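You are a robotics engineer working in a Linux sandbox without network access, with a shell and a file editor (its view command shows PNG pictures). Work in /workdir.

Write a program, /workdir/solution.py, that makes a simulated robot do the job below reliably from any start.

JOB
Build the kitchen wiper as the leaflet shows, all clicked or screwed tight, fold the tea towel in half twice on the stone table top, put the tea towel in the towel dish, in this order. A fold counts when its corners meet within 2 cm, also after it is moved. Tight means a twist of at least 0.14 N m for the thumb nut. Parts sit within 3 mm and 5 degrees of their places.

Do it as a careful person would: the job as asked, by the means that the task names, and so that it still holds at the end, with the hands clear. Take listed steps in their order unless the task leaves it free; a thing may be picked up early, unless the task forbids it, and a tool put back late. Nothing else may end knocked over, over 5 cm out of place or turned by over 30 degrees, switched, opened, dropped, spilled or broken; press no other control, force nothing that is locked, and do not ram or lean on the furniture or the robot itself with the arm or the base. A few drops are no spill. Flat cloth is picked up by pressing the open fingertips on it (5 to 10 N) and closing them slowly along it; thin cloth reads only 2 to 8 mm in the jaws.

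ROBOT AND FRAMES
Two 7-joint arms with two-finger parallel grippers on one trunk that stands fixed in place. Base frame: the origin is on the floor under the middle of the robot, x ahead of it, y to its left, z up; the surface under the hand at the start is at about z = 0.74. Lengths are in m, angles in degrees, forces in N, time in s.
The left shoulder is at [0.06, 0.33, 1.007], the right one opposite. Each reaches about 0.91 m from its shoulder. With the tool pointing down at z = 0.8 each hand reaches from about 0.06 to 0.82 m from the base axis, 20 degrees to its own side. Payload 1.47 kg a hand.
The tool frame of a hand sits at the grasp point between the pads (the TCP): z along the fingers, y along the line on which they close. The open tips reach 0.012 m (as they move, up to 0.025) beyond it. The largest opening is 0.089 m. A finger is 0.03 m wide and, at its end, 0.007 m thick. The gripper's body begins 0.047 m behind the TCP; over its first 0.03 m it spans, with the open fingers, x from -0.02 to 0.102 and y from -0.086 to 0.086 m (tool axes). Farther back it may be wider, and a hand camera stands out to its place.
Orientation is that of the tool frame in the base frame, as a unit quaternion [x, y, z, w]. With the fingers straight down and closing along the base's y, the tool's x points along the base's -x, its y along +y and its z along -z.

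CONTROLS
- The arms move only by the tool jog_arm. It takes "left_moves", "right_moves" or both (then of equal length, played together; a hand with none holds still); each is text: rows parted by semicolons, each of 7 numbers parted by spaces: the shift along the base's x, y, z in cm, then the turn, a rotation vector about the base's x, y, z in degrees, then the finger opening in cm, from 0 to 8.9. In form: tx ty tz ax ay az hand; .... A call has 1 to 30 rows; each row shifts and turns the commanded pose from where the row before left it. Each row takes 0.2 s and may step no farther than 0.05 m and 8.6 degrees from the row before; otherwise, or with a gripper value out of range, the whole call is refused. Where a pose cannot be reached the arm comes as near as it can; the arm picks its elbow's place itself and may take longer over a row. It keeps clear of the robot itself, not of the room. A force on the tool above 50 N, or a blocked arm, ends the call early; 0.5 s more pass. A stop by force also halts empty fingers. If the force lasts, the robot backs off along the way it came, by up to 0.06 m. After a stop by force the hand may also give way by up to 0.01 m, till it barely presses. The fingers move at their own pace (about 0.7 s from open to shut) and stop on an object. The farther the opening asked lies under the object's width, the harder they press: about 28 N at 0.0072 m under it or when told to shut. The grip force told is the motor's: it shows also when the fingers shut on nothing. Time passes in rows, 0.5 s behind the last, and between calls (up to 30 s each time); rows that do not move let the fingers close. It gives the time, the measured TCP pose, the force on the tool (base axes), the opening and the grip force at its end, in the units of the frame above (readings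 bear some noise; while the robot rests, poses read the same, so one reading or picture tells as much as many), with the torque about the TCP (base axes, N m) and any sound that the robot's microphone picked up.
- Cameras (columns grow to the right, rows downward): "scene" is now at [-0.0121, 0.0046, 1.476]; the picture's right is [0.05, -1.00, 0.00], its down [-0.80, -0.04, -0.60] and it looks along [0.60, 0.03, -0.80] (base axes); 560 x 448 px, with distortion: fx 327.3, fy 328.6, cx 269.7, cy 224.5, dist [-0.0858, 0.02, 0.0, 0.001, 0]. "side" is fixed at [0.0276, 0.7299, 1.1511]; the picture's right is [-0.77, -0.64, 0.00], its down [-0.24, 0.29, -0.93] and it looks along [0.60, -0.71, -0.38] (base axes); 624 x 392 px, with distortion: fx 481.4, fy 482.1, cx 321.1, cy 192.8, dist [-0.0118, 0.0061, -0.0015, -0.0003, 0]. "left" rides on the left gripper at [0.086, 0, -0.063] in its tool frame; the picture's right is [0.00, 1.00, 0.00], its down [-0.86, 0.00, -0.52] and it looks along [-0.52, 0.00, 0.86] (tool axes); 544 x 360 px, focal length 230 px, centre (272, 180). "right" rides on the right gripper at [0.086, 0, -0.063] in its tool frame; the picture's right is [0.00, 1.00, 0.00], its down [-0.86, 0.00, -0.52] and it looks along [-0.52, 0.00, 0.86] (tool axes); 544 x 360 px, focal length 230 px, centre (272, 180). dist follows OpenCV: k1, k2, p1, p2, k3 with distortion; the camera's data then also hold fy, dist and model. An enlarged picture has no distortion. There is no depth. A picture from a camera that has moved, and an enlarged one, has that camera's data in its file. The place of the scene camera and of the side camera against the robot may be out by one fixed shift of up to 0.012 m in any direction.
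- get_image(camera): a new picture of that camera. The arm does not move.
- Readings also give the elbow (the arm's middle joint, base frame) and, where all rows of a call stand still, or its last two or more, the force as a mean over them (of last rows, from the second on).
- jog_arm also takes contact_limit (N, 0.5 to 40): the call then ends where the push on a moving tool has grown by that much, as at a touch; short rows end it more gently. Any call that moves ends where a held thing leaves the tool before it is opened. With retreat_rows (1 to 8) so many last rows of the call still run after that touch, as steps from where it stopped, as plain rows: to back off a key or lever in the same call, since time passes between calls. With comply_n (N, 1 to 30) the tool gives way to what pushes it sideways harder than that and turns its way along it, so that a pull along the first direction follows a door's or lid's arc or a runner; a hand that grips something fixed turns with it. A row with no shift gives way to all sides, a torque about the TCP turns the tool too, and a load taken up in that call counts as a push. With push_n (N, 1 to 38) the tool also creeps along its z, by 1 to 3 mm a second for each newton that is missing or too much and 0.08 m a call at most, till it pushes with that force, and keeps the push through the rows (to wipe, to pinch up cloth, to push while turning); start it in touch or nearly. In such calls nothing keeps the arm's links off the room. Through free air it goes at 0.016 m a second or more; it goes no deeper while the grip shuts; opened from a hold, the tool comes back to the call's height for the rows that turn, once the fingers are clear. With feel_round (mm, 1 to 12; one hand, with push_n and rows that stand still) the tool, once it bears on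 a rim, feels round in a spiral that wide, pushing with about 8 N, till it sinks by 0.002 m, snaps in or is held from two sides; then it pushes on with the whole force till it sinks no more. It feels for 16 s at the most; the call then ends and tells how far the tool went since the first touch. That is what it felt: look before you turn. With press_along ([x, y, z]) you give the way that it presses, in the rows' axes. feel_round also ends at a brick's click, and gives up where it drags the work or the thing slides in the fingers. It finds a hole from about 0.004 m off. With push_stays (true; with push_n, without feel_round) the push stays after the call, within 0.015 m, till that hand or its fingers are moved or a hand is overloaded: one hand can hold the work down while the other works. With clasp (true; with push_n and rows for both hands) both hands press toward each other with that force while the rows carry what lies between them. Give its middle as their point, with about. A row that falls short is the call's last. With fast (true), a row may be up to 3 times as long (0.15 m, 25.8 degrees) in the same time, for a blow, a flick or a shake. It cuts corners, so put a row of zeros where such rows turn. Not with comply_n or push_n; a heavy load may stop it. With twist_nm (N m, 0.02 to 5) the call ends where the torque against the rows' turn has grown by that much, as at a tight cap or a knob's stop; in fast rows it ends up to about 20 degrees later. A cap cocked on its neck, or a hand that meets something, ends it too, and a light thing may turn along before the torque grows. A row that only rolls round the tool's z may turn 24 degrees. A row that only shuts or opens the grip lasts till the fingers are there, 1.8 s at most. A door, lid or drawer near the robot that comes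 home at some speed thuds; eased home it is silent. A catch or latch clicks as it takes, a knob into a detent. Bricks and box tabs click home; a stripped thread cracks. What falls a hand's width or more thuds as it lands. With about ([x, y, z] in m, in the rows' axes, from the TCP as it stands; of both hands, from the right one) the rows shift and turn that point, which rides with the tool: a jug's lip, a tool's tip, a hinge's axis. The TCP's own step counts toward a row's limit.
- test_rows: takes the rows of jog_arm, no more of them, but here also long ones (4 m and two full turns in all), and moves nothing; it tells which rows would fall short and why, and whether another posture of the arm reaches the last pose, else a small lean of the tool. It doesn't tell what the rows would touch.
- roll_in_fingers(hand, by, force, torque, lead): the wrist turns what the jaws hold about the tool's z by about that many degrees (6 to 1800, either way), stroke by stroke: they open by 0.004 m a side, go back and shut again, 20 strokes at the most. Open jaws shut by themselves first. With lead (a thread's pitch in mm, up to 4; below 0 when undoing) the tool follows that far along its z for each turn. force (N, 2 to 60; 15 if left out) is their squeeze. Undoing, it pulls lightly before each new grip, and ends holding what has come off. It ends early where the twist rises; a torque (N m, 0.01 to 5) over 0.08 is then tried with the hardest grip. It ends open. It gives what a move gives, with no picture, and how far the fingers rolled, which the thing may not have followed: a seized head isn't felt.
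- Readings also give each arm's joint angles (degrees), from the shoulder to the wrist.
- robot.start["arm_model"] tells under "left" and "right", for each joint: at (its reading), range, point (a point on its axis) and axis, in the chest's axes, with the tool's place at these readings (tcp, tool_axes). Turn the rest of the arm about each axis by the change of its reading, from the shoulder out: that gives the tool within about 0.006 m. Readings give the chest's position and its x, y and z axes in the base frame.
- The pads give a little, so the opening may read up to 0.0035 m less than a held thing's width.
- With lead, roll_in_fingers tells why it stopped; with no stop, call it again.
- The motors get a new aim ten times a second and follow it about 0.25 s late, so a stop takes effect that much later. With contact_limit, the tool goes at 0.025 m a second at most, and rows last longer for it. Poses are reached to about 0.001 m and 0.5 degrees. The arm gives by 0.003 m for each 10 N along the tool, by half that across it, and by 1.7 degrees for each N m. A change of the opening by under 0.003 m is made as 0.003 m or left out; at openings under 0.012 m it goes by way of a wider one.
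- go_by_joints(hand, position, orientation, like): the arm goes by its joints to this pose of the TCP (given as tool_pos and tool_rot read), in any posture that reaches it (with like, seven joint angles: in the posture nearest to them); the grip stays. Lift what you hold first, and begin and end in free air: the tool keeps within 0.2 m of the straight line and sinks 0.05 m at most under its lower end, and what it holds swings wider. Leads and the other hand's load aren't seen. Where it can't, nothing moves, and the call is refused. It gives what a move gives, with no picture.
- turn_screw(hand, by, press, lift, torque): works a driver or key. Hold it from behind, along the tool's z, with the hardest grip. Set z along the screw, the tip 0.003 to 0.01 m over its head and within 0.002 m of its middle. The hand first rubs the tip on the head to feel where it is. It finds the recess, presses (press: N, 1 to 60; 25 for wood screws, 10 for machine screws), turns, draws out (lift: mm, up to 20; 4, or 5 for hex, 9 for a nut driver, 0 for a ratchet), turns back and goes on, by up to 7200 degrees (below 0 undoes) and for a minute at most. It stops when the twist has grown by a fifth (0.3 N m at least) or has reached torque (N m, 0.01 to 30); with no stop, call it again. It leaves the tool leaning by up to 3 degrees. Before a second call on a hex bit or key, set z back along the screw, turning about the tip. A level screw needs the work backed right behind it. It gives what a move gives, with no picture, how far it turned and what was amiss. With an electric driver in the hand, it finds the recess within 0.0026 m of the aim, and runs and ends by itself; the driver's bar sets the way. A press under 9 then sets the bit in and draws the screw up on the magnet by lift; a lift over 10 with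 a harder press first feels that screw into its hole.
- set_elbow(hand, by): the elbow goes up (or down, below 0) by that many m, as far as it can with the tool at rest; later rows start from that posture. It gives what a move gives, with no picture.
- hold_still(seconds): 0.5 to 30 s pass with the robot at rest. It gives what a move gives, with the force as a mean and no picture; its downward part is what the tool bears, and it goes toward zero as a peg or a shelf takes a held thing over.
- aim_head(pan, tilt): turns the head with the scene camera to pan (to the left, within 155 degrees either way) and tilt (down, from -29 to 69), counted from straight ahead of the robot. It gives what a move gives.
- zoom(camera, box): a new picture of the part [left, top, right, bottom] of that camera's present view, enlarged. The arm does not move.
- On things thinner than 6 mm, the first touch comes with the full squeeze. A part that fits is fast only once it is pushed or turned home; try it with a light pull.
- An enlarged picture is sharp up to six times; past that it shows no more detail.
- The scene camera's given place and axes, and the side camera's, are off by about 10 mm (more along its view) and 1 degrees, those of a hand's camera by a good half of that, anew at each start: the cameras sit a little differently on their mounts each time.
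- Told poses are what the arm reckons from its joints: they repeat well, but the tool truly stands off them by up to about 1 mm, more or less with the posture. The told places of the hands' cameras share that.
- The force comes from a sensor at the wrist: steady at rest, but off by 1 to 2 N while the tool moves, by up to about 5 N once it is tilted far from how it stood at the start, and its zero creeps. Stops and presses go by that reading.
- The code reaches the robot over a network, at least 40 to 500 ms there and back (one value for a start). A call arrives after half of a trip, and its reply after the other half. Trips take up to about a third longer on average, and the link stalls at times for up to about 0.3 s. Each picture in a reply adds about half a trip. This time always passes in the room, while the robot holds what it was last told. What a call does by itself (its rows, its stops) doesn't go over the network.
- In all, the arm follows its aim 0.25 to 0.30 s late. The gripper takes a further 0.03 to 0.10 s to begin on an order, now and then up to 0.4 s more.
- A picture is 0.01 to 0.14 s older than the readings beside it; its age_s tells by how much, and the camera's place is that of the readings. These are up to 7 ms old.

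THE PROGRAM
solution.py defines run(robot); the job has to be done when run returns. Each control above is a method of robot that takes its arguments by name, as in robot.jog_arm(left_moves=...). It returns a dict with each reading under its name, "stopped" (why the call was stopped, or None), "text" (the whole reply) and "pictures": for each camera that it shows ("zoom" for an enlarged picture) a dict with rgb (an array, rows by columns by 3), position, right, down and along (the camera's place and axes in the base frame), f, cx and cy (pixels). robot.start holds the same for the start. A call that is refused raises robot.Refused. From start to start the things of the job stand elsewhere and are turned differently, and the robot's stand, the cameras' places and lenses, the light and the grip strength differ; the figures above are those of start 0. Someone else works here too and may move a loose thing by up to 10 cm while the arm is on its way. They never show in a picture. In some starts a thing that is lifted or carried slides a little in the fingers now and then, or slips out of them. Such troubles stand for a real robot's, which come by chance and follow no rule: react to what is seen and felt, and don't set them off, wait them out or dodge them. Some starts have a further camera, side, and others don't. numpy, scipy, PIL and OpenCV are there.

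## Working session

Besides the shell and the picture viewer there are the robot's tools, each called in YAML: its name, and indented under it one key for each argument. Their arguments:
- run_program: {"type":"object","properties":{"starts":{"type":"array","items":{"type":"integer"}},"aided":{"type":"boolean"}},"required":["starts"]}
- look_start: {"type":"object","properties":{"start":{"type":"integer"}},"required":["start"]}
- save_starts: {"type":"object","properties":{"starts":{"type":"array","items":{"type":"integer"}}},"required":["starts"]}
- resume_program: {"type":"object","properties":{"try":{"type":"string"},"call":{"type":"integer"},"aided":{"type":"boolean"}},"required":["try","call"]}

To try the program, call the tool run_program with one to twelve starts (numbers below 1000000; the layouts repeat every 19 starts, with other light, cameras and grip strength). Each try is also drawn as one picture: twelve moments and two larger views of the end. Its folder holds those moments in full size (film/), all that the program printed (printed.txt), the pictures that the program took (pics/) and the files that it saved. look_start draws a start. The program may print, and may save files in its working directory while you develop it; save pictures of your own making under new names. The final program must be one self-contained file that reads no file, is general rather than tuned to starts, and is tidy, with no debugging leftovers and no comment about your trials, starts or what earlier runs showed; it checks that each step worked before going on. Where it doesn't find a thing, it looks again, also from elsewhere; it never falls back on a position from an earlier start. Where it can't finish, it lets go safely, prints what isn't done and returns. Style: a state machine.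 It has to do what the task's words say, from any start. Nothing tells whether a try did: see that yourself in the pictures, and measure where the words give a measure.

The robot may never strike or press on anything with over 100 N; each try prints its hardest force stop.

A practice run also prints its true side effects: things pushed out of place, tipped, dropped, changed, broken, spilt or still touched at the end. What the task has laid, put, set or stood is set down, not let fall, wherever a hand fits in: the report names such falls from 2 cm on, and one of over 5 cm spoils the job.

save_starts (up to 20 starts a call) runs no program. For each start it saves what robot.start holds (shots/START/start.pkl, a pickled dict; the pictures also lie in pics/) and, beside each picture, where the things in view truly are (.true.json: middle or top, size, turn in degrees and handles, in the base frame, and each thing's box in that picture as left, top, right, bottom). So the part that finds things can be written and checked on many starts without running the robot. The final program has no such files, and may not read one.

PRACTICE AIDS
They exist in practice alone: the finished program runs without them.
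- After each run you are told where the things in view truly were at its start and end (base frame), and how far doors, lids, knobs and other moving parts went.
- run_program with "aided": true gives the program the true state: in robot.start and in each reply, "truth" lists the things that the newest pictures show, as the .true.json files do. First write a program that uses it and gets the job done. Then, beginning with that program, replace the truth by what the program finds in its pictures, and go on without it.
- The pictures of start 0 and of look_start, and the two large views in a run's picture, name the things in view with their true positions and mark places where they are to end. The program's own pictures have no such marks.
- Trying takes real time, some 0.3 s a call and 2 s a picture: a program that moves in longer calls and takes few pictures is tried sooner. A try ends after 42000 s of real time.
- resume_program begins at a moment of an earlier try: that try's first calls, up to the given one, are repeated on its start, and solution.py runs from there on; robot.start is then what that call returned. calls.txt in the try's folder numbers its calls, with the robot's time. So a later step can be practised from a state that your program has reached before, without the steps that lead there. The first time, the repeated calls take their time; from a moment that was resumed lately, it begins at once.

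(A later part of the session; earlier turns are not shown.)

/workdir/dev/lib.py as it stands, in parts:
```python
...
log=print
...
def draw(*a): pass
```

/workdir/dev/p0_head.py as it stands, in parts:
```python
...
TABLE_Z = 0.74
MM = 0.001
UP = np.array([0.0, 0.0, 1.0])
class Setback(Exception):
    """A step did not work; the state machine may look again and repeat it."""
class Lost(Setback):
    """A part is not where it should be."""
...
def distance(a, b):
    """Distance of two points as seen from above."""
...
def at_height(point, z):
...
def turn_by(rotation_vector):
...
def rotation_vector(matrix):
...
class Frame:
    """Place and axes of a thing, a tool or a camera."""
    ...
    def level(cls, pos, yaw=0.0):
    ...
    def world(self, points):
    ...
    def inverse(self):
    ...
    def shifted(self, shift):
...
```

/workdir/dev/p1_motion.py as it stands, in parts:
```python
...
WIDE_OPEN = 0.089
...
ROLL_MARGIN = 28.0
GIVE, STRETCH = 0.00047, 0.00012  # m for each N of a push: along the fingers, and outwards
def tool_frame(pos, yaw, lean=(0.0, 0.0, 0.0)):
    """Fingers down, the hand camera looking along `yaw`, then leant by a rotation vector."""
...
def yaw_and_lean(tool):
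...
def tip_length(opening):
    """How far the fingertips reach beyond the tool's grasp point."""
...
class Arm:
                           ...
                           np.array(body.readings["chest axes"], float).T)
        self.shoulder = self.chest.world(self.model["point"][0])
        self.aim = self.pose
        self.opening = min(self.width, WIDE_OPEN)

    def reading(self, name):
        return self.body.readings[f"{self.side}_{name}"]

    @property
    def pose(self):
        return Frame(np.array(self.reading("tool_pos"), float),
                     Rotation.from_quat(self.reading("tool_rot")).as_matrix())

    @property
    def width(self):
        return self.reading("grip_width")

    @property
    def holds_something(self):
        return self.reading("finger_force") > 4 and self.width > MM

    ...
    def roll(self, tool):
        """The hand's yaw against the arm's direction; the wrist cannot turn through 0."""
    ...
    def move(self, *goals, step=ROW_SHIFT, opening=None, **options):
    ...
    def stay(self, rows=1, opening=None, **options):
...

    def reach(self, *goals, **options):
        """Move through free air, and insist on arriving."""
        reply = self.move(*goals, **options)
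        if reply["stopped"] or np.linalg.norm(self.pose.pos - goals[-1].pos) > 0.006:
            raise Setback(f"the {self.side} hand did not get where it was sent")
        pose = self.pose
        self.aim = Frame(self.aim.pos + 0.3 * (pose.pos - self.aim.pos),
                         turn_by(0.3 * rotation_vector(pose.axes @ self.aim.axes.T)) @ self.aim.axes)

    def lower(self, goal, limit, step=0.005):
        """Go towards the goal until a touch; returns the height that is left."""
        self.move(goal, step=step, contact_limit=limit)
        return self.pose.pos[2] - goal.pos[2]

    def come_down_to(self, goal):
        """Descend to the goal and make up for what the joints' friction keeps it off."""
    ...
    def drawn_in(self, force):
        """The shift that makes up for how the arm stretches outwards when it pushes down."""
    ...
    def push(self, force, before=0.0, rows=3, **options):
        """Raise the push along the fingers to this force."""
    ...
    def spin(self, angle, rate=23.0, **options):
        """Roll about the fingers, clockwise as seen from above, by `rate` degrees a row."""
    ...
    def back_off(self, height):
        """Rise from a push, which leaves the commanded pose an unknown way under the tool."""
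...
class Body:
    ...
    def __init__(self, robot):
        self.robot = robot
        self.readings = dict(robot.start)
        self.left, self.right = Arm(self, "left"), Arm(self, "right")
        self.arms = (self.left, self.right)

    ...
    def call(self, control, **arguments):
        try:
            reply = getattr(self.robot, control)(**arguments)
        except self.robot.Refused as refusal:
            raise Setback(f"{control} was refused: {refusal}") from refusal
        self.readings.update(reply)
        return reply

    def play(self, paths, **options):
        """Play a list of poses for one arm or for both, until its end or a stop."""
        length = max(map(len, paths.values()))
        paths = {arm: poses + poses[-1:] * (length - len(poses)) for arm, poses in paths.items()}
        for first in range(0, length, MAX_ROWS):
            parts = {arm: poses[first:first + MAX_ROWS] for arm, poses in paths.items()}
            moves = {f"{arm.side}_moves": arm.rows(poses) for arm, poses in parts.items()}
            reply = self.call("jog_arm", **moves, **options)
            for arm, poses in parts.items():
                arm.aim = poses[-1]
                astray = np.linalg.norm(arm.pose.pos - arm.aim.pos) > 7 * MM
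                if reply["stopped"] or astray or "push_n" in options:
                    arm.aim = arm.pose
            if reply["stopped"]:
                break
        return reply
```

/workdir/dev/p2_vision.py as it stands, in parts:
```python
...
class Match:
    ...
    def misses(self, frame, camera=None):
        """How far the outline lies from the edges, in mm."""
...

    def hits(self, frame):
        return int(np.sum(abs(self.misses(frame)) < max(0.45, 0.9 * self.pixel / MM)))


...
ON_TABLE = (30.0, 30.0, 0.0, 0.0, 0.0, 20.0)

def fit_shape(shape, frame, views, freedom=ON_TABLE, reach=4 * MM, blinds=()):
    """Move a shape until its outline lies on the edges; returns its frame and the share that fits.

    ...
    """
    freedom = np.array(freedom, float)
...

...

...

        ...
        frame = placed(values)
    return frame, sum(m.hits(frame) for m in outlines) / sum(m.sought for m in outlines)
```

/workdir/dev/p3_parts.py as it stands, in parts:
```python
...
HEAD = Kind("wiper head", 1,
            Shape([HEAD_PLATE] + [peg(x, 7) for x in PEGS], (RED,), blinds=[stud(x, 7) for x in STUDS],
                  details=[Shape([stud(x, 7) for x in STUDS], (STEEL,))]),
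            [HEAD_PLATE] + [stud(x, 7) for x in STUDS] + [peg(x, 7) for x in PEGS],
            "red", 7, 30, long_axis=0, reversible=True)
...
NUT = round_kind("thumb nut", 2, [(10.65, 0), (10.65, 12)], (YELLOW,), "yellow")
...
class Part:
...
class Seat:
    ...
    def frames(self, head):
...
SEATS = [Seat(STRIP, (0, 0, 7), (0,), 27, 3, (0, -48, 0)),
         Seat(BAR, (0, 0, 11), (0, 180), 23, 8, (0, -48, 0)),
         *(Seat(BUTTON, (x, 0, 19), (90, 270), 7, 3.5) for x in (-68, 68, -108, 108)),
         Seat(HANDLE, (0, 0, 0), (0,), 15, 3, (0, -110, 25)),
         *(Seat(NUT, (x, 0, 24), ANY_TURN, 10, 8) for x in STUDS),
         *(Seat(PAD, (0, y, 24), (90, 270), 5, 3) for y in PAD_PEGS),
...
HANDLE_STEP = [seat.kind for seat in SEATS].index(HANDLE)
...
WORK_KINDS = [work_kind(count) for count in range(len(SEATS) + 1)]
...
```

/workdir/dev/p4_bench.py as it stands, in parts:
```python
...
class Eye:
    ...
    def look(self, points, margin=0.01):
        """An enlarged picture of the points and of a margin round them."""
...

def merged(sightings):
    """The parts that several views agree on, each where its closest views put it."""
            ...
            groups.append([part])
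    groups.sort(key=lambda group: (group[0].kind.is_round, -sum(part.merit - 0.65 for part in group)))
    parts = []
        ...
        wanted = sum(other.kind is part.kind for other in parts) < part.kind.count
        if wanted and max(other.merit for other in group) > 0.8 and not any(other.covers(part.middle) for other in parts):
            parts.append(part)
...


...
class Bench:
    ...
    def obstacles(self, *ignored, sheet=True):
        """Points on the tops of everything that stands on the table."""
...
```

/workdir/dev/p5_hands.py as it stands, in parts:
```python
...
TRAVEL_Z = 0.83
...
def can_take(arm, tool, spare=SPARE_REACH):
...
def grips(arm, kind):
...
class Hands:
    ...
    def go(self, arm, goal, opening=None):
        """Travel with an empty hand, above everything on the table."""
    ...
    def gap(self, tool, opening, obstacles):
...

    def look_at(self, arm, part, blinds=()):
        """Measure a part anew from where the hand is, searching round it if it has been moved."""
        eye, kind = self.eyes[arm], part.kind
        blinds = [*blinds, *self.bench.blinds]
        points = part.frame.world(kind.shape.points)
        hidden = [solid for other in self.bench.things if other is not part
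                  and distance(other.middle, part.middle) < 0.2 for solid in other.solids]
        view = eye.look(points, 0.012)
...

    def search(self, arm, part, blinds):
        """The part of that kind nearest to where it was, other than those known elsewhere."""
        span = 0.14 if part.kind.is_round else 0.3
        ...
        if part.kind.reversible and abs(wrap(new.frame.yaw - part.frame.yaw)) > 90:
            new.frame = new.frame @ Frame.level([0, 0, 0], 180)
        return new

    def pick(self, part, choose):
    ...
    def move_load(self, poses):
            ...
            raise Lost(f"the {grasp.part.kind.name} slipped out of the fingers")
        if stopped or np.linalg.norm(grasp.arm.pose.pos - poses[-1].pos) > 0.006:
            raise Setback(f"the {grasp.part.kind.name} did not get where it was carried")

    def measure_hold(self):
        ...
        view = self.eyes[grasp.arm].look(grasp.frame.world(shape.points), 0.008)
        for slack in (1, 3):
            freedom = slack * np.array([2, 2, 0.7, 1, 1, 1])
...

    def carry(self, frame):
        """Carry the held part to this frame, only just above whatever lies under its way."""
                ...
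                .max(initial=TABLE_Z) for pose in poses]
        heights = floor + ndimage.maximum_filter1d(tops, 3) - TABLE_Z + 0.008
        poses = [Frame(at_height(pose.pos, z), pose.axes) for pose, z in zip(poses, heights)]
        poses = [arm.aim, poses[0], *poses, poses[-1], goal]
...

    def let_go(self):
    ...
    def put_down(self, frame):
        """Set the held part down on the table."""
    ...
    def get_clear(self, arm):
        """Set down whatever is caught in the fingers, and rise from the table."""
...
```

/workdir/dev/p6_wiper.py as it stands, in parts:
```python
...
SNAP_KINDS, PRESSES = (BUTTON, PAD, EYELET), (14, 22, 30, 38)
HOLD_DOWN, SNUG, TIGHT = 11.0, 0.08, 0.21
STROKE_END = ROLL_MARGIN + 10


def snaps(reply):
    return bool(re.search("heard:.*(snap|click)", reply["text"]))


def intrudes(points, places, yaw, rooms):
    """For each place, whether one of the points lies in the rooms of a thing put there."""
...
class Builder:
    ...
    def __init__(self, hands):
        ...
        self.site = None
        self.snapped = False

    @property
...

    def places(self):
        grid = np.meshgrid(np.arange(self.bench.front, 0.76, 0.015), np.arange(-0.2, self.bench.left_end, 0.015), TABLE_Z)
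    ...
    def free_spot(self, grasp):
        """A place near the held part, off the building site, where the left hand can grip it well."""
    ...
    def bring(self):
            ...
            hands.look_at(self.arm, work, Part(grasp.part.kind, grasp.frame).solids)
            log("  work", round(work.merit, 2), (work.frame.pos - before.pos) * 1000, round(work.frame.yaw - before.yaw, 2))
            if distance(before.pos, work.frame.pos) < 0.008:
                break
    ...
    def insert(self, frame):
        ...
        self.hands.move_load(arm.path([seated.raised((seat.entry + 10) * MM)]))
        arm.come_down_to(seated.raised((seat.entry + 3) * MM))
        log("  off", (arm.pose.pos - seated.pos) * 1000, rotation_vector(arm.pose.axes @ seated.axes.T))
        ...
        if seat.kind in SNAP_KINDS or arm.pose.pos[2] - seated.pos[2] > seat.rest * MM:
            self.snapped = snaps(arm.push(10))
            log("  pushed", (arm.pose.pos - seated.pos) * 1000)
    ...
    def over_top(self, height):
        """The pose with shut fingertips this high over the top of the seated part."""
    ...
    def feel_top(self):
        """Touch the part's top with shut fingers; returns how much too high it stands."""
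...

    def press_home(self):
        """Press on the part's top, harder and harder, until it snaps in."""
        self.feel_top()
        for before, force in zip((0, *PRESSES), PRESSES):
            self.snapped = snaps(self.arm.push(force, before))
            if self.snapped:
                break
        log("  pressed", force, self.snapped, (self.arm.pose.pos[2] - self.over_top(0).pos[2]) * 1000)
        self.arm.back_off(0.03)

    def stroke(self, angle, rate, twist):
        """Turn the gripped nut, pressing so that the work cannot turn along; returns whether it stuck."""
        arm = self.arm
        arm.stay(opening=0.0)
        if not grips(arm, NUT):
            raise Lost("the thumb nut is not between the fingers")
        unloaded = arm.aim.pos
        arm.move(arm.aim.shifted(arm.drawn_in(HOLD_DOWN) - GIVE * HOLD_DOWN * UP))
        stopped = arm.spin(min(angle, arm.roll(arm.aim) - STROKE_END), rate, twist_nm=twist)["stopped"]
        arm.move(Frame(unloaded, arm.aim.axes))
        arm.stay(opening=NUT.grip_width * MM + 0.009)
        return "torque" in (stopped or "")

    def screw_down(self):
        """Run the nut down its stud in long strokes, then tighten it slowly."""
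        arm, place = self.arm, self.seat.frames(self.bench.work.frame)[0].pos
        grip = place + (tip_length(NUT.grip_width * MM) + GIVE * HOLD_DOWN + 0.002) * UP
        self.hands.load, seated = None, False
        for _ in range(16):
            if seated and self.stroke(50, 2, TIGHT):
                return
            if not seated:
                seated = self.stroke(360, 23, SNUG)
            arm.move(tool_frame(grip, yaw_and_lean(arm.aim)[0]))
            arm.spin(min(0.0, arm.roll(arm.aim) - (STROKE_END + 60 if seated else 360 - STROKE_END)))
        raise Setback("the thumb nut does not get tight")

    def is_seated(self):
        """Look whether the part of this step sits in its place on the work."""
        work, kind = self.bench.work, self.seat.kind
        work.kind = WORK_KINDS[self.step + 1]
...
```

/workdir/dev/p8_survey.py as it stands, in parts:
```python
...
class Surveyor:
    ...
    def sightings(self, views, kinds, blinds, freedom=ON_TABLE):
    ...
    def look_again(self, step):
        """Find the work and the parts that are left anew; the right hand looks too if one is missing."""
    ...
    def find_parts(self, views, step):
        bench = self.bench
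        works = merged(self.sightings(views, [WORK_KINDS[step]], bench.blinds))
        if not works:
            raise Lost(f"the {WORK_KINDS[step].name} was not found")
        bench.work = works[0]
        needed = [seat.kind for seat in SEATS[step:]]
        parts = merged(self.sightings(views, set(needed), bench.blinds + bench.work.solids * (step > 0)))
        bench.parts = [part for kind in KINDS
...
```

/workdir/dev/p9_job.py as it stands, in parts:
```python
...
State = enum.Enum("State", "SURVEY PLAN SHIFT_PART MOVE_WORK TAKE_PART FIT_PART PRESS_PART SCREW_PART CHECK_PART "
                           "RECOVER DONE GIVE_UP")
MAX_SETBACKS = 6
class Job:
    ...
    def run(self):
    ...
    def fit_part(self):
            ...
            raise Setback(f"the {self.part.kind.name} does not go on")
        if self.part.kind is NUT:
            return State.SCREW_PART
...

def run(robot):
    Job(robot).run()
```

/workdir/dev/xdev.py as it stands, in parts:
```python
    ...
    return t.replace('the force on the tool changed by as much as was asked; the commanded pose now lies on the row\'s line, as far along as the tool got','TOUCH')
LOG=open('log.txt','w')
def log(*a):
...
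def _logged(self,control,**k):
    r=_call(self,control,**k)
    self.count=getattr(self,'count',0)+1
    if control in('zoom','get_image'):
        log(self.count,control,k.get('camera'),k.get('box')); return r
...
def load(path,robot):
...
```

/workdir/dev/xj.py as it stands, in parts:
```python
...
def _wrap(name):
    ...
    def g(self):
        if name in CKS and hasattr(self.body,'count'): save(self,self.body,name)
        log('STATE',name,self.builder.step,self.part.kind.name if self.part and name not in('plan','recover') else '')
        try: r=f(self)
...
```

```bash
cd /workdir; grep -v zoom runs/021_start3/log.txt | grep -B32 -m1 SETBACK | cut -c1-200; grep -v zoom runs/021_start8/log.txt | grep -B26 -m1 SETBACK | cut -c1-200; ls runs/021_start2/*.png | tr '\n' ' '; sed -n 128,137p runs/021_start2/log.txt | cut -c1-150
```

```text
275 t414.2 jog_ l 1  [0.4204 0.1388 0.7963] y-66.0 l0.1 F [-2.8  1.  10.1] Tz -0.01 g 0.0217 27.7 
276 t417.6 jog_ l 13 {'twist_nm': 0.08} [0.421  0.1389 0.7939] y10.0 l0.3 F [-1.5  0.1  7.8] Tz 0.01 g 0.0205 27.6 
277 t419.2 jog_ l 1  [0.4209 0.1388 0.7955] y10.0 l0.4 F [ 0.   0.4 -0.3] Tz -0.02 g 0.0205 27.7 
278 t421.1 jog_ l 1  [0.4204 0.1385 0.796 ] y10.0 l0.4 F [ 0.   0.7 -0.2] Tz -0.02 g 0.0307 0.1 
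279 t421.9 jog_ l 1  [0.4206 0.1388 0.7961] y10.0 l0.4 F [-0.1  0.7 -0.2] Tz -0.02 g 0.0307 0.0 
280 t425.2 jog_ l 13  [0.4206 0.1391 0.7959] y-65.8 l0.2 F [-0.1  0.7 -0.1] Tz -0.02 g 0.0307 0.1 
281 t426.2 jog_ l 1  [0.4207 0.1391 0.7959] y-65.9 l0.2 F [0.1 0.1 0.1] Tz -0.01 g 0.0217 27.9 
282 t427.1 jog_ l 1  [0.4207 0.139  0.7958] y-65.9 l0.2 F [-2.6  2.8 11.1] Tz -0.03 g 0.0217 27.7 
283 t431.6 jog_ l 13 {'twist_nm': 0.08} [0.4211 0.139  0.7945] y10.0 l0.3 F [-0.5  0.7  8.5] Tz 0.0 g 0.0217 27.9 
284 t433.2 jog_ l 1  [0.4216 0.1382 0.7954] y9.9 l0.3 F [ 0.3  0.9 -0.1] Tz -0.01 g 0.0217 28.3 
285 t435.1 jog_ l 1  [0.4206 0.1393 0.7956] y9.9 l0.3 F [ 0.3  0.4 -0.3] Tz -0.01 g 0.0304 0.0 
286 t435.9 jog_ l 1  [0.4207 0.1392 0.7957] y9.9 l0.3 F [ 0.3  0.8 -0.4] Tz -0.01 g 0.0304 0.0 
287 t439.2 jog_ l 13  [0.421  0.1393 0.7963] y-65.9 l0.2 F [ 0.  -0.1 -0.1] Tz -0.02 g 0.0304 0.2 
288 t440.2 jog_ l 1  [0.4209 0.1393 0.7962] y-66.0 l0.2 F [ 0.   0.1 -0.1] Tz -0.01 g 0.022 27.9 
289 t441.1 jog_ l 1  [0.4209 0.1393 0.7961] y-66.0 l0.1 F [-2.7  2.7 10.9] Tz -0.02 g 0.022 28.1 
290 t442.2 jog_ l 13 {'twist_nm': 0.08} [0.4208 0.1391 0.7958] y-85.7 l0.2 F [-0.9  0.1  0. ] Tz 0.0 g 0.022 28.3 stopped in row 3 (left hand): the torque grew by the amount asked; the commanded pose 
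291 t443.1 jog_ l 1  [0.4211 0.1392 0.7958] y-85.8 l0.2 F [-0.8  0.1 -0.1] Tz -0.03 g 0.022 27.7 
292 t444.1 jog_ l 1  [0.4211 0.1392 0.7959] y-85.8 l0.2 F [ 0.1  0.3 -0.1] Tz -0.02 g 0.0307 0.0 
293 t445.0 jog_ l 1  [0.421  0.1392 0.7958] y-85.8 l0.2 F [ 0.   0.3 -0.2] Tz -0.02 g 0.0307 0.1 
294 t445.9 jog_ l 1  [0.4211 0.1392 0.7958] y-85.8 l0.2 F [ 0.   0.5 -0.2] Tz -0.02 g 0.0307 0.0 
295 t446.9 jog_ l 1  [0.4211 0.1392 0.7959] y-85.8 l0.2 F [0.  0.1 0.1] Tz -0.01 g 0.022 28.0 
296 t447.8 jog_ l 1  [0.4211 0.1391 0.7958] y-85.8 l0.2 F [-2.6  2.7 10.8] Tz -0.03 g 0.022 28.2 
297 t453.1 jog_ l 25 {'twist_nm': 0.21} [0.4213 0.139  0.794 ] y-114.7 l0.1 F [-1.1  0.2  0.9] Tz -0.07 g 0.0205 28.0 stopped in row 16 (left hand): the torque grew by the amount asked; the commanded 
298 t454.7 jog_ l 1  [0.4211 0.1393 0.7966] y-114.7 l0.1 F [ 0.3  0.2 -0.2] Tz -0.02 g 0.0205 27.9 
299 t456.6 jog_ l 1  [0.4211 0.139  0.7961] y-114.7 l0.1 F [ 0.1  0.6 -0.4] Tz -0.01 g 0.0307 0.1 
300 t457.6 jog_ l 1  [0.4207 0.1391 0.8208] y-114.7 l0.1 F [ 0.   0.4 -0.5] Tz -0.02 g 0.0307 0.1 
301 t458.4 jog_ l 1  [0.4206 0.139  0.8147] y-114.7 l0.1 F [0.3 0.  0.3] Tz -0.01 g 0.0307 0.1 
302 t459.5 jog_ l 1  [0.4204 0.1392 0.8146] y-114.7 l0.1 F [0.4 0.3 0. ] Tz -0.01 g 0.0 22.7 
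303 t461.5 jog_ l 6 {'contact_limit': 4} [0.4209 0.139  0.8004] y-114.7 l0.1 F [0.1 0.5 0.1] Tz -0.01 g 0.0 22.6 stopped in row 6 (left hand): TOUCH
  top -0.29999999999996435
304 t462.4 jog_ l 1  [0.4206 0.1387 0.8301] y-114.7 l0.1 F [ 0.2  0.3 -0.3] Tz -0.01 g 0.0 22.9 
STATE check_part 7 thumb nut
SETBACK the wiper is no longer where it was
104 t181.0 jog_ l 1  [0.4823 0.0748 0.8048] y-178.1 l0.1 F [-0.1  0.2  0. ] Tz -0.01 g 0.0161 19.1 
  work 0.93 [0.1677 1.2979 0.    ] -0.11
  hold black button 0.96 [ 0.5828  0.3892 -0.3567] [-0.0407  0.0726 -0.0237]
107 t182.4 jog_ l 1  [0.4822 0.0765 0.8027] y-178.5 l0.0 F [ 0.4 -0.3  0.2] Tz 0.0 g 0.0161 19.3 
108 t183.5 jog_ l 2  [0.4822 0.0761 0.7955] y-178.5 l0.1 F [0.1 0.1 0.1] Tz 0.0 g 0.0161 18.8 
109 t184.3 jog_ l 1  [0.4801 0.0753 0.7958] y-178.5 l0.5 F [ 0.  -0.1  0.2] Tz -0.01 g 0.0161 19.1 
  off [-0.4754 -0.2622 10.2227] [-0.0219  0.2862 -0.0022]
110 t186.3 jog_ l 6 {'contact_limit': 5} [0.4794 0.0763 0.7863] y-178.5 l0.5 F [-0.1 -0.3 -0.6] Tz -0.02 g 0.0161 19.2 heard: snap | stopped in row 6 (left hand): TOUCH
  left [-1.1754  0.7378  0.7227]
111 t187.5 jog_ l 3 {'push_n': 10} [0.4806 0.0756 0.7861] y-178.5 l0.3 F [-3.7  2.7 12.8] Tz 0.0 g 0.0161 18.8 
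  pushed [0.0246 0.0378 0.5227]
112 t188.9 jog_ l 1  [0.4806 0.0756 0.7863] y-178.5 l0.5 F [ 0.1 -0.3  0.3] Tz 0.0 g 0.0221 0.1 
113 t189.7 jog_ l 1  [0.4784 0.0764 0.8091] y-178.5 l0.5 F [ 0.1 -0.2  0.3] Tz -0.01 g 0.0221 0.1 
114 t190.6 jog_ l 1  [0.4811 0.0761 0.817 ] y-178.5 l0.5 F [0.1 0.  0.2] Tz -0.01 g 0.0221 0.1 
STATE press_part 3 black button
115 t191.4 jog_ l 1  [0.4813 0.0757 0.809 ] y-178.5 l0.0 F [ 0.2 -0.1  0.1] Tz -0.01 g 0.0221 0.1 
116 t192.4 jog_ l 1  [0.4813 0.0757 0.809 ] y-178.5 l0.0 F [ 0.4 -0.1  0. ] Tz -0.01 g 0.0 21.6 
117 t194.4 jog_ l 6 {'contact_limit': 4} [0.4811 0.0751 0.7945] y-178.5 l0.0 F [0.5 0.1 0.7] Tz 0.0 g 0.0 22.5 stopped in row 6 (left hand): TOUCH
  top 2.6020852139652106e-15
118 t195.6 jog_ l 3 {'push_n': 14} [0.4814 0.075  0.7941] y-178.5 l0.3 F [-3.6  1.9 14.4] Tz 0.0 g 0.0 22.6 
119 t196.9 jog_ l 3 {'push_n': 22} [0.4817 0.075  0.7937] y-178.5 l0.5 F [-4.3  2.6 22.7] Tz 0.0 g 0.0 22.0 
120 t198.1 jog_ l 3 {'push_n': 30} [0.4821 0.0748 0.7936] y-178.5 l0.8 F [-5.8  4.2 29.8] Tz 0.01 g 0.0 22.2 
121 t199.3 jog_ l 3 {'push_n': 38} [0.4823 0.0744 0.7937] y-178.5 l1.0 F [-7.1  5.2 38.3] Tz 0.01 g 0.0 22.0 
  pressed 38 False -0.8000000000000229
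122 t200.2 jog_ l 1  [0.4769 0.0786 0.8017] y-178.5 l0.1 F [-0.1  0.3 -0.1] Tz -0.01 g 0.0 21.4 
123 t201.0 jog_ l 1  [0.4819 0.0741 0.8241] y-178.4 l1.3 F [-0.2 -0.3  0. ] Tz -0.01 g 0.0 20.8 
SETBACK the black button did not snap in
runs/021_start2/film.png runs/021_start2/hold200.png runs/021_start2/hold47.png runs/021_start2/hold51.png runs/021_start2/look104.png runs/021_start2/look126.png runs/021_start2/look148.png runs/021_start2/look170.png runs/021_start2/look192.png runs/021_start2/look42.png runs/021_start2/look49.png runs/021_start2/look58.png runs/021_start2/look60.png runs/021_start2/look82.png STATE plan 1 
site 1.11 [0.415 0.1   0.74 ] -90 from [0.4837 0.0547 0.74  ] -97
STATE move_work 1 clamp bar
81 t151.1 jog_ l 23  [0.4834 0.0541 0.8282] y173.0 l0.1 F [ 0.3  0.2 -0.4] Tz 0.01 g 0.0664 0.0 
82 zoom left [58, 35, 486, 318]
83 zoom left [0, 0, 299, 252]
84 zoom left [245, 0, 544, 252]
85 zoom left [120, 119, 424, 360]
SETBACK the wiper is no longer where it was
CHECKPOINT 85 recover
```

```bash
cd /workdir/dev; python3 mont.py 3 0.6 ../runs/021_start16/look220.png ../runs/021_start2/look82.png ../runs/021_start3/look305.png ../runs/021_start2/hold200.png $(ls ../runs/021_start3/hold3[345]*.png | head -2); grep -A3 -E "^(33[0-9]|34[0-9]) zoom" ../runs/021_start3/log.txt | grep hold; grep -B3 "does not sit" ../runs/021_start2/log.txt | cut -c1-150
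```

```text
  hold thumb nut 0.89 [ 1.1053 -0.321  -0.6301] [ 0.0509  0.1968 -0.0043]
  hold thumb nut 0.68 [ 0.2647  0.42   -0.7263] [ 0.0278  0.0704 -0.0191]
200 zoom left [0, 0, 544, 360]
  hold wiper 0.66 [ 0.2162  0.4879 -0.6695] [-0.2007  0.9715 -0.2075]
  hold wiper 0.66 [ 0.1721  0.4805 -0.6676] [-0.2119  0.8743 -0.213 ]
SETBACK the wiper does not sit well in the fingers
```

View /workdir/pics/m.png

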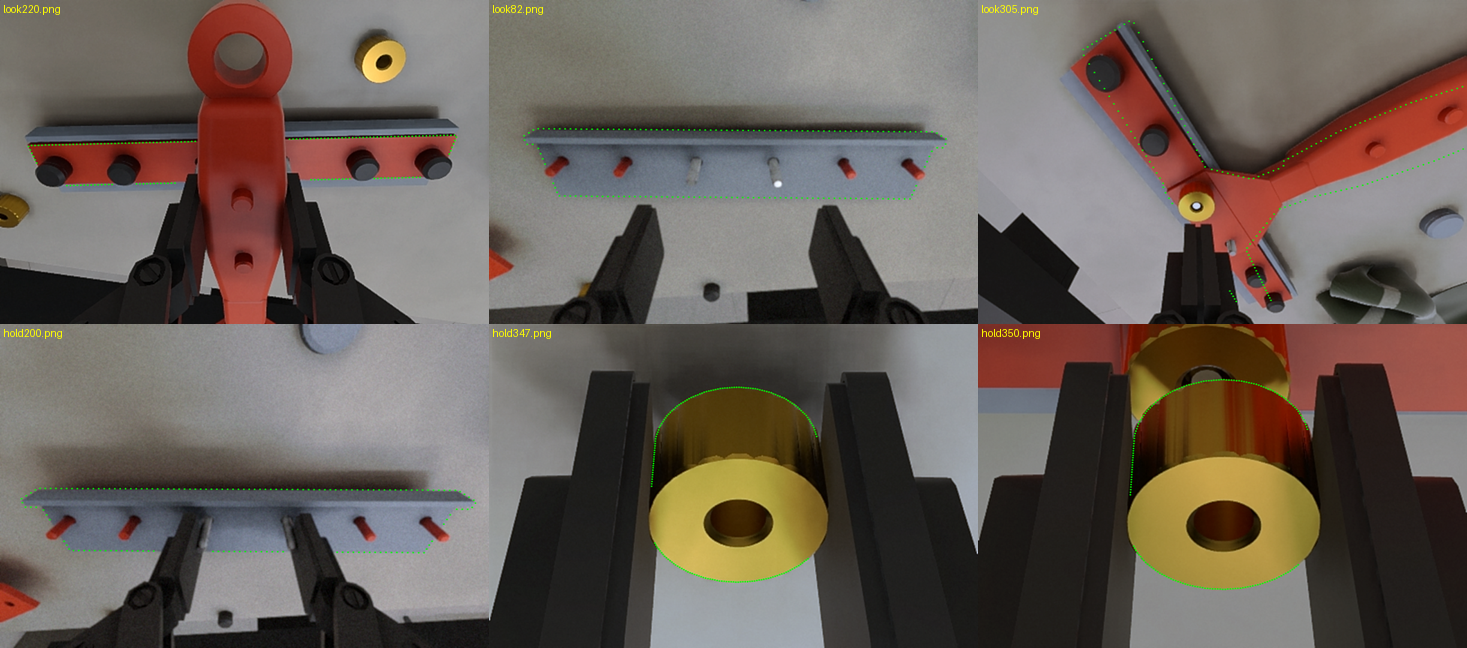

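```bash
cd /workdir/dev; python3 - <<'E'
def sub(f,*pairs):
    s=open(f).read()
    for a,b in pairs:
        assert a in s,(f,a)
        s=s.replace(a,b)
    open(f,'w').write(s)
open('sub.py','w').write('''def sub(f,*pairs):
    s=open(f).read()
    for a,b in pairs:
        assert a in s,(f,a)
        s=s.replace(a,b)
    open(f,'w').write(s)
def between(f,a,b,new):
    s=open(f).read(); i=s.index(a); j=s.index(b,i) if b else len(s)
    open(f,'w').write(s[:i]+new+s[j:])
''')
from sub import between
sub('p1_motion.py',('''                arm.aim = poses[-1]
                astray = np.linalg.norm(arm.pose.pos - arm.aim.pos) > 7 * MM
                if reply["stopped"] or astray or "push_n" in options:
                    arm.aim = arm.pose
''','''                arm.aim = arm.pose if reply["stopped"] or "push_n" in options else poses[-1]
'''),
('''        self.readings.update(reply)
''','''        self.readings.update(reply)
        self.sounds += re.findall("heard: (.*)", reply["text"])
'''),
('''        self.readings = dict(robot.start)
''','''        self.readings = dict(robot.start)
        self.sounds = []
'''))
between('p1_motion.py','    def reach(self','    def lower(self','''    def has_arrived(self):
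        """After a move through free air: whether the hand is where it was sent."""
        pose = self.pose
        arrived = np.linalg.norm(pose.pos - self.aim.pos) < 0.006
        share = 0.3 if arrived else 1.0
        self.aim = Frame(self.aim.pos + share * (pose.pos - self.aim.pos),
                         turn_by(share * rotation_vector(pose.axes @ self.aim.axes.T)) @ self.aim.axes)
        return arrived

    def reach(self, *goals, **options):
        """Move through free air, and insist on arriving."""
        if self.move(*goals, **options)["stopped"] or not self.has_arrived():
            raise Setback(f"the {self.side} hand did not get where it was sent")

''')
sub('p2_vision.py',('''    def hits(self, frame):
        return int(np.sum(abs(self.misses(frame)) < max(0.45, 0.9 * self.pixel / MM)))
''','''    def hits(self, frame, tolerance):
        return int(np.sum(abs(self.misses(frame)) < max(tolerance, 0.9 * self.pixel) / MM))
'''),
('reach=4 * MM, blinds=()):\n    """Move a shape','reach=4 * MM, blinds=(), tolerance=0.45 * MM):\n    """Move a shape'),
('m.hits(frame) for','m.hits(frame, tolerance) for'))
s=open('p2_vision.py').read()
s+='''

def follow_shape(shape, frame, view, freedom=ON_TABLE, blinds=()):
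    """The frame of a known thing that may have moved a little, or None if it is not there."""
    best, best_merit = None, 0.6
    for slack in (1, 2.5, 6):
        found, merit = fit_shape(shape, frame, [view], slack * np.array(freedom), slack * 3.5 * MM, blinds, MM)
        if merit > best_merit:
            best, best_merit = found, merit + 0.03
        if merit > 0.85:
            break
    log("  follow", round(best_merit - 0.03, 2), slack, round(merit, 2), (found.pos - frame.pos) * 1000, rotation_vector(found.axes @ frame.axes.T).round(1))
    draw(view, [(shape, best or found, blinds)], f"look{COUNT[0]}.png")
    return best
'''
open('p2_vision.py','w').write(s)
between('p5_hands.py','    def look_at(self','    def search(self','''    def look_at(self, arm, part, blinds=()):
        """Measure a part anew from where the hand is, searching round it if it has been moved."""
        shape, blinds = part.kind.shape, [*blinds, *self.bench.blinds]
        view = self.eyes[arm].look(part.frame.world(shape.points), 0.012)
        part.frame = follow_shape(shape, part.frame, view, ON_TABLE, blinds) or self.search(arm, part, blinds)

''')
sub('p5_hands.py',('''            new.frame = new.frame @ Frame.level([0, 0, 0], 180)
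        return new
''','''            return new.frame @ Frame.level([0, 0, 0], 180)
        return new.frame
'''),
('''"""The part of that kind nearest''','''"""The frame of the part of that kind nearest'''),
("if stopped or np.linalg.norm(grasp.arm.pose.pos - poses[-1].pos) > 0.006:","if stopped or not grasp.arm.has_arrived():"),
('''        heights = floor + ndimage.maximum_filter1d(tops, 3) - TABLE_Z + 0.008
''','''        heights = np.array(tops) + floor - TABLE_Z + 0.008
        heights[0] = max(heights[0], arm.aim.pos[2])
        heights = ndimage.maximum_filter1d(heights, 3)
'''))
between('p5_hands.py','        for slack in (1, 3):','    def carry(','''        frame = follow_shape(shape, grasp.frame, view, (2, 2, 0.7, 1, 1, 1))
        if frame is None:
            raise Setback(f"the {grasp.part.kind.name} does not sit well in the fingers")
        grasp.held = grasp.arm.pose.inverse() @ frame

''')
sub('p6_wiper.py',('''

def snaps(reply):
    return bool(re.search("heard:.*(snap|click)", reply["text"]))
''',''),
("        self.snapped = False\n",""),
("HOLD_DOWN, SNUG, TIGHT = 11.0, 0.08, 0.21","SNUG, TIGHT = 0.08, 0.19"),
('''            log("  work", round(work.merit, 2), (work.frame.pos - before.pos) * 1000, round(work.frame.yaw - before.yaw, 2))
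''',''),
("self.snapped = snaps(arm.push(10))","arm.push(10)"),
('''        arm.come_down_to(seated''','''        self.hands.body.sounds.clear()
        arm.come_down_to(seated'''),
('''    def places(self):''','''    @property
    def snapped(self):
        return any("snap" in sound or "click" in sound for sound in self.hands.body.sounds)

    def places(self):'''))
between('p6_wiper.py','    def press_home(self)',None,'''    def press_home(self):
        """Press on the part's top, harder and harder, until it snaps in; returns whether it is home."""
        arm = self.arm
        self.feel_top()
        for before, force in zip((0, *PRESSES), PRESSES):
            arm.push(force, before)
            if self.snapped:
                break
        excess = arm.pose.pos[2] - self.over_top(0).pos[2]
        log("  pressed", force, self.snapped, excess * 1000)
        arm.back_off(0.03)
        return self.snapped or abs(excess + 0.8 * MM) < 0.6 * MM

    def stroke(self, angle, rate, push, twist):
        """Turn the nut, pressing so that the work cannot turn along; returns whether it got stuck."""
        arm = self.arm
        arm.stay(opening=0.0)
        if not grips(arm, NUT):
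            raise Lost("the thumb nut is not between the fingers")
        unloaded = arm.aim.pos
        arm.move(arm.aim.shifted(arm.drawn_in(push) - GIVE * push * UP))
        stopped = arm.spin(min(angle, arm.roll(arm.aim) - STROKE_END), rate, twist_nm=twist)["stopped"]
        plate = self.seat.frames(self.bench.work.frame)[0].pos[2]
        scraping = arm.pose.pos[2] - tip_length(arm.width) < plate + 0.7 * MM
        arm.move(Frame(unloaded, arm.aim.axes))
        arm.stay(opening=NUT_OPENING)
        return "torque" in (stopped or "") and not scraping

    def screw_down(self):
        """Run the nut down its stud in long strokes, then tighten it slowly."""
        arm, place = self.arm, self.seat.frames(self.bench.work.frame)[0].pos
        grip = place + (tip_length(NUT.grip_width * MM) + 0.0065) * UP
        if self.hands.load:
            self.hands.load = None
            self.stroke(360, 23, 11, SNUG)
        else:
            arm.reach(tool_frame(grip + 0.025 * UP, yaw_and_lean(arm.aim)[0]), opening=NUT_OPENING)
            if arm.lower(tool_frame(grip, yaw_and_lean(arm.aim)[0]), 4) > 2 * MM:
                raise Lost("the fingers met something on their way to the thumb nut")
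        snug, slow_strokes = False, 0
        for _ in range(18):
            arm.move(tool_frame(grip, yaw_and_lean(arm.aim)[0]))
            arm.spin(min(0.0, arm.roll(arm.aim) - (STROKE_END + 45 if snug else 360 - STROKE_END)))
            if not snug:
                snug = self.stroke(360, 23, 11, SNUG)
            elif self.stroke(40, 2.5, 16, TIGHT):
                return
            else:
                slow_strokes += 1
                snug = slow_strokes % 2 == 1
        raise Setback("the thumb nut does not get tight")

    def go_to_seat(self):
        """Bring the empty hand over the place of this step."""
        seat = self.seat
        for frame in seat.frames(self.bench.work.frame):
            point = frame.world(np.array([*seat.kind.grip_point, 0]) * MM)
            tool = tool_frame(at_height(point, TRAVEL_Z), frame.yaw + seat.kind.grip_yaw)
            for pose in (tool, tool @ Frame.level([0, 0, 0], 180)):
                if can_take(self.arm, pose) and self.hands.gap(pose, WIDE_OPEN, self.bench.obstacles()) > 0.005:
                    return self.hands.go(self.arm, pose, 0.04)
        raise Setback("the hand cannot get over the work")

    def height_on_seat(self):
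        """How far over its place the part of this step is seen on the work; None if it is not there."""
        work, kind = self.bench.work, self.seat.kind
        seen = Part(work.kind if kind.is_round else WORK_KINDS[self.step + 1], work.frame)
        self.hands.look_at(self.arm, seen)
        work.frame = seen.frame
        if not kind.is_round:
            return 0.0
        place = self.seat.frames(work.frame)[0]
        view = self.hands.eyes[self.arm].look(place.world(kind.shape.points), 0.012)
        frame = follow_shape(kind.shape, place, view, (0.3, 0.3, 3, 0, 0, 0))
        if frame is not None and distance(frame.pos, place.pos) < 3 * MM:
            return frame.pos[2] - place.pos[2]
        return None

    def part_is_unaccounted_for(self):
        """Whether the table holds one part fewer of this step's kind than the steps left need."""
        kind, place = self.seat.kind, self.seat.frames(self.bench.work.frame)[0]
        self.bench.parts = [part for part in self.bench.parts
                            if part.kind is not kind or distance(part.frame.pos, place.pos) > 0.006]
        return sum(part.kind is kind for part in self.bench.parts) < sum(seat.kind is kind for seat in SEATS[self.step:])
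''')
sub('p6_wiper.py',("STROKE_END = ROLL_MARGIN + 10","STROKE_END, NUT_OPENING = ROLL_MARGIN + 10, 0.030"))
sub('p8_survey.py',('''        works = merged(self.sightings(views, [WORK_KINDS[step]], bench.blinds))
        if not works:
            raise Lost(f"the {WORK_KINDS[step].name} was not found")
        bench.work = works[0]
''','''        for kind in WORK_KINDS[step:step + 2]:
            works = merged(self.sightings(views, [kind], bench.blinds), 0.8 if kind is HEAD else 0.6)
            if works:
                break
        else:
            raise Lost(f"the {WORK_KINDS[step].name} was not found")
        bench.work = Part(WORK_KINDS[step], works[0].frame)
'''),("bench.work.solids * (step > 0)","works[0].solids * (kind is not HEAD)"))
sub('p4_bench.py',("def merged(sightings):","def merged(sightings, least_merit=0.8):"),("for other in group) > 0.8 and","for other in group) > least_merit and"),("part.merit - 0.65 for","part.merit - 0.5 for"))
sub('p4_bench.py',("part.merit - 0.5 for","part.merit - least_merit + 0.15 for"))
sub('p9_job.py',('"RECOVER DONE','"RECOVER FIND_ON_WORK DONE'))
between('p9_job.py','        if self.part.kind is NUT:','def run(robot)','''        self.bench.parts.remove(self.part)
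        if self.part.kind is NUT:
            return State.SCREW_PART
        self.hands.let_go()
        arm.back_off(0.03)
        return State.PRESS_PART if self.part.kind in SNAP_KINDS and not builder.snapped else State.CHECK_PART

    def press_part(self):
        if not self.builder.press_home():
            raise Setback(f"the {self.builder.seat.kind.name} did not snap in")
        return State.CHECK_PART

    def screw_part(self):
        builder = self.builder
        builder.screw_down()
        builder.arm.back_off(0.025)
        excess = builder.feel_top()
        builder.arm.back_off(0.03)
        if abs(excess) > 2 * MM:
            raise Setback("the thumb nut is stuck above its place")
        return State.CHECK_PART

    def check_part(self):
        builder, bench = self.builder, self.bench
        height = builder.height_on_seat()
        if height is None or abs(height) > 3 * MM:
            raise Lost(f"the {builder.seat.kind.name} is not in its place")
        builder.step += 1
        bench.work.kind = WORK_KINDS[builder.step]
        moved = builder.site is None or distance(bench.work.frame.pos, builder.site.pos) > 0.02
        builder.site = None if moved or builder.step == HANDLE_STEP else bench.work.frame
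        self.setbacks = 0
        return State.PLAN

    def recover(self):
        """Empty the hands safely and look at everything again."""
        self.empty_hands()
        if not self.surveyed:
            return State.SURVEY
        self.surveyor.look_again(self.builder.step)
        self.builder.site = None
        return State.FIND_ON_WORK if self.builder.part_is_unaccounted_for() else State.PLAN

    def empty_hands(self):
        hands = self.hands
        try:
            if hands.load and grips(hands.load.arm, hands.load.part.kind):
                hands.put_down(self.builder.free_spot(hands.load))
        finally:
            hands.load = None
            for arm in self.body.arms:
                hands.get_clear(arm)

    def find_on_work(self):
        """A part that is no longer on the table may already sit on the work."""
        builder, kind = self.builder, self.builder.seat.kind
        builder.go_to_seat()
        if builder.height_on_seat() is None:
            raise Lost(f"a {kind.name} is missing")
        self.body.sounds.clear()
        return State.SCREW_PART if kind is NUT else State.PRESS_PART if kind in SNAP_KINDS else State.CHECK_PART


''')
sub('xdev.py',("    self.count=getattr(self,'count',0)+1\n","    self.count=COUNT[0]=getattr(self,'count',0)+1\n"),("LOG=open(","COUNT=[0]\nLOG=open("))
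s=open('lib.py').read()+"COUNT=[0]\n"; open('lib.py','w').write(s)
sub('xj.py',("self.part.kind.name if self.part and name not in('plan','recover') else ''","self.part.kind.name if self.part and name in('shift_part','take_part') else ''"))
E
./mk.sh xdev.py xj.py
```

```text
(no output)
```

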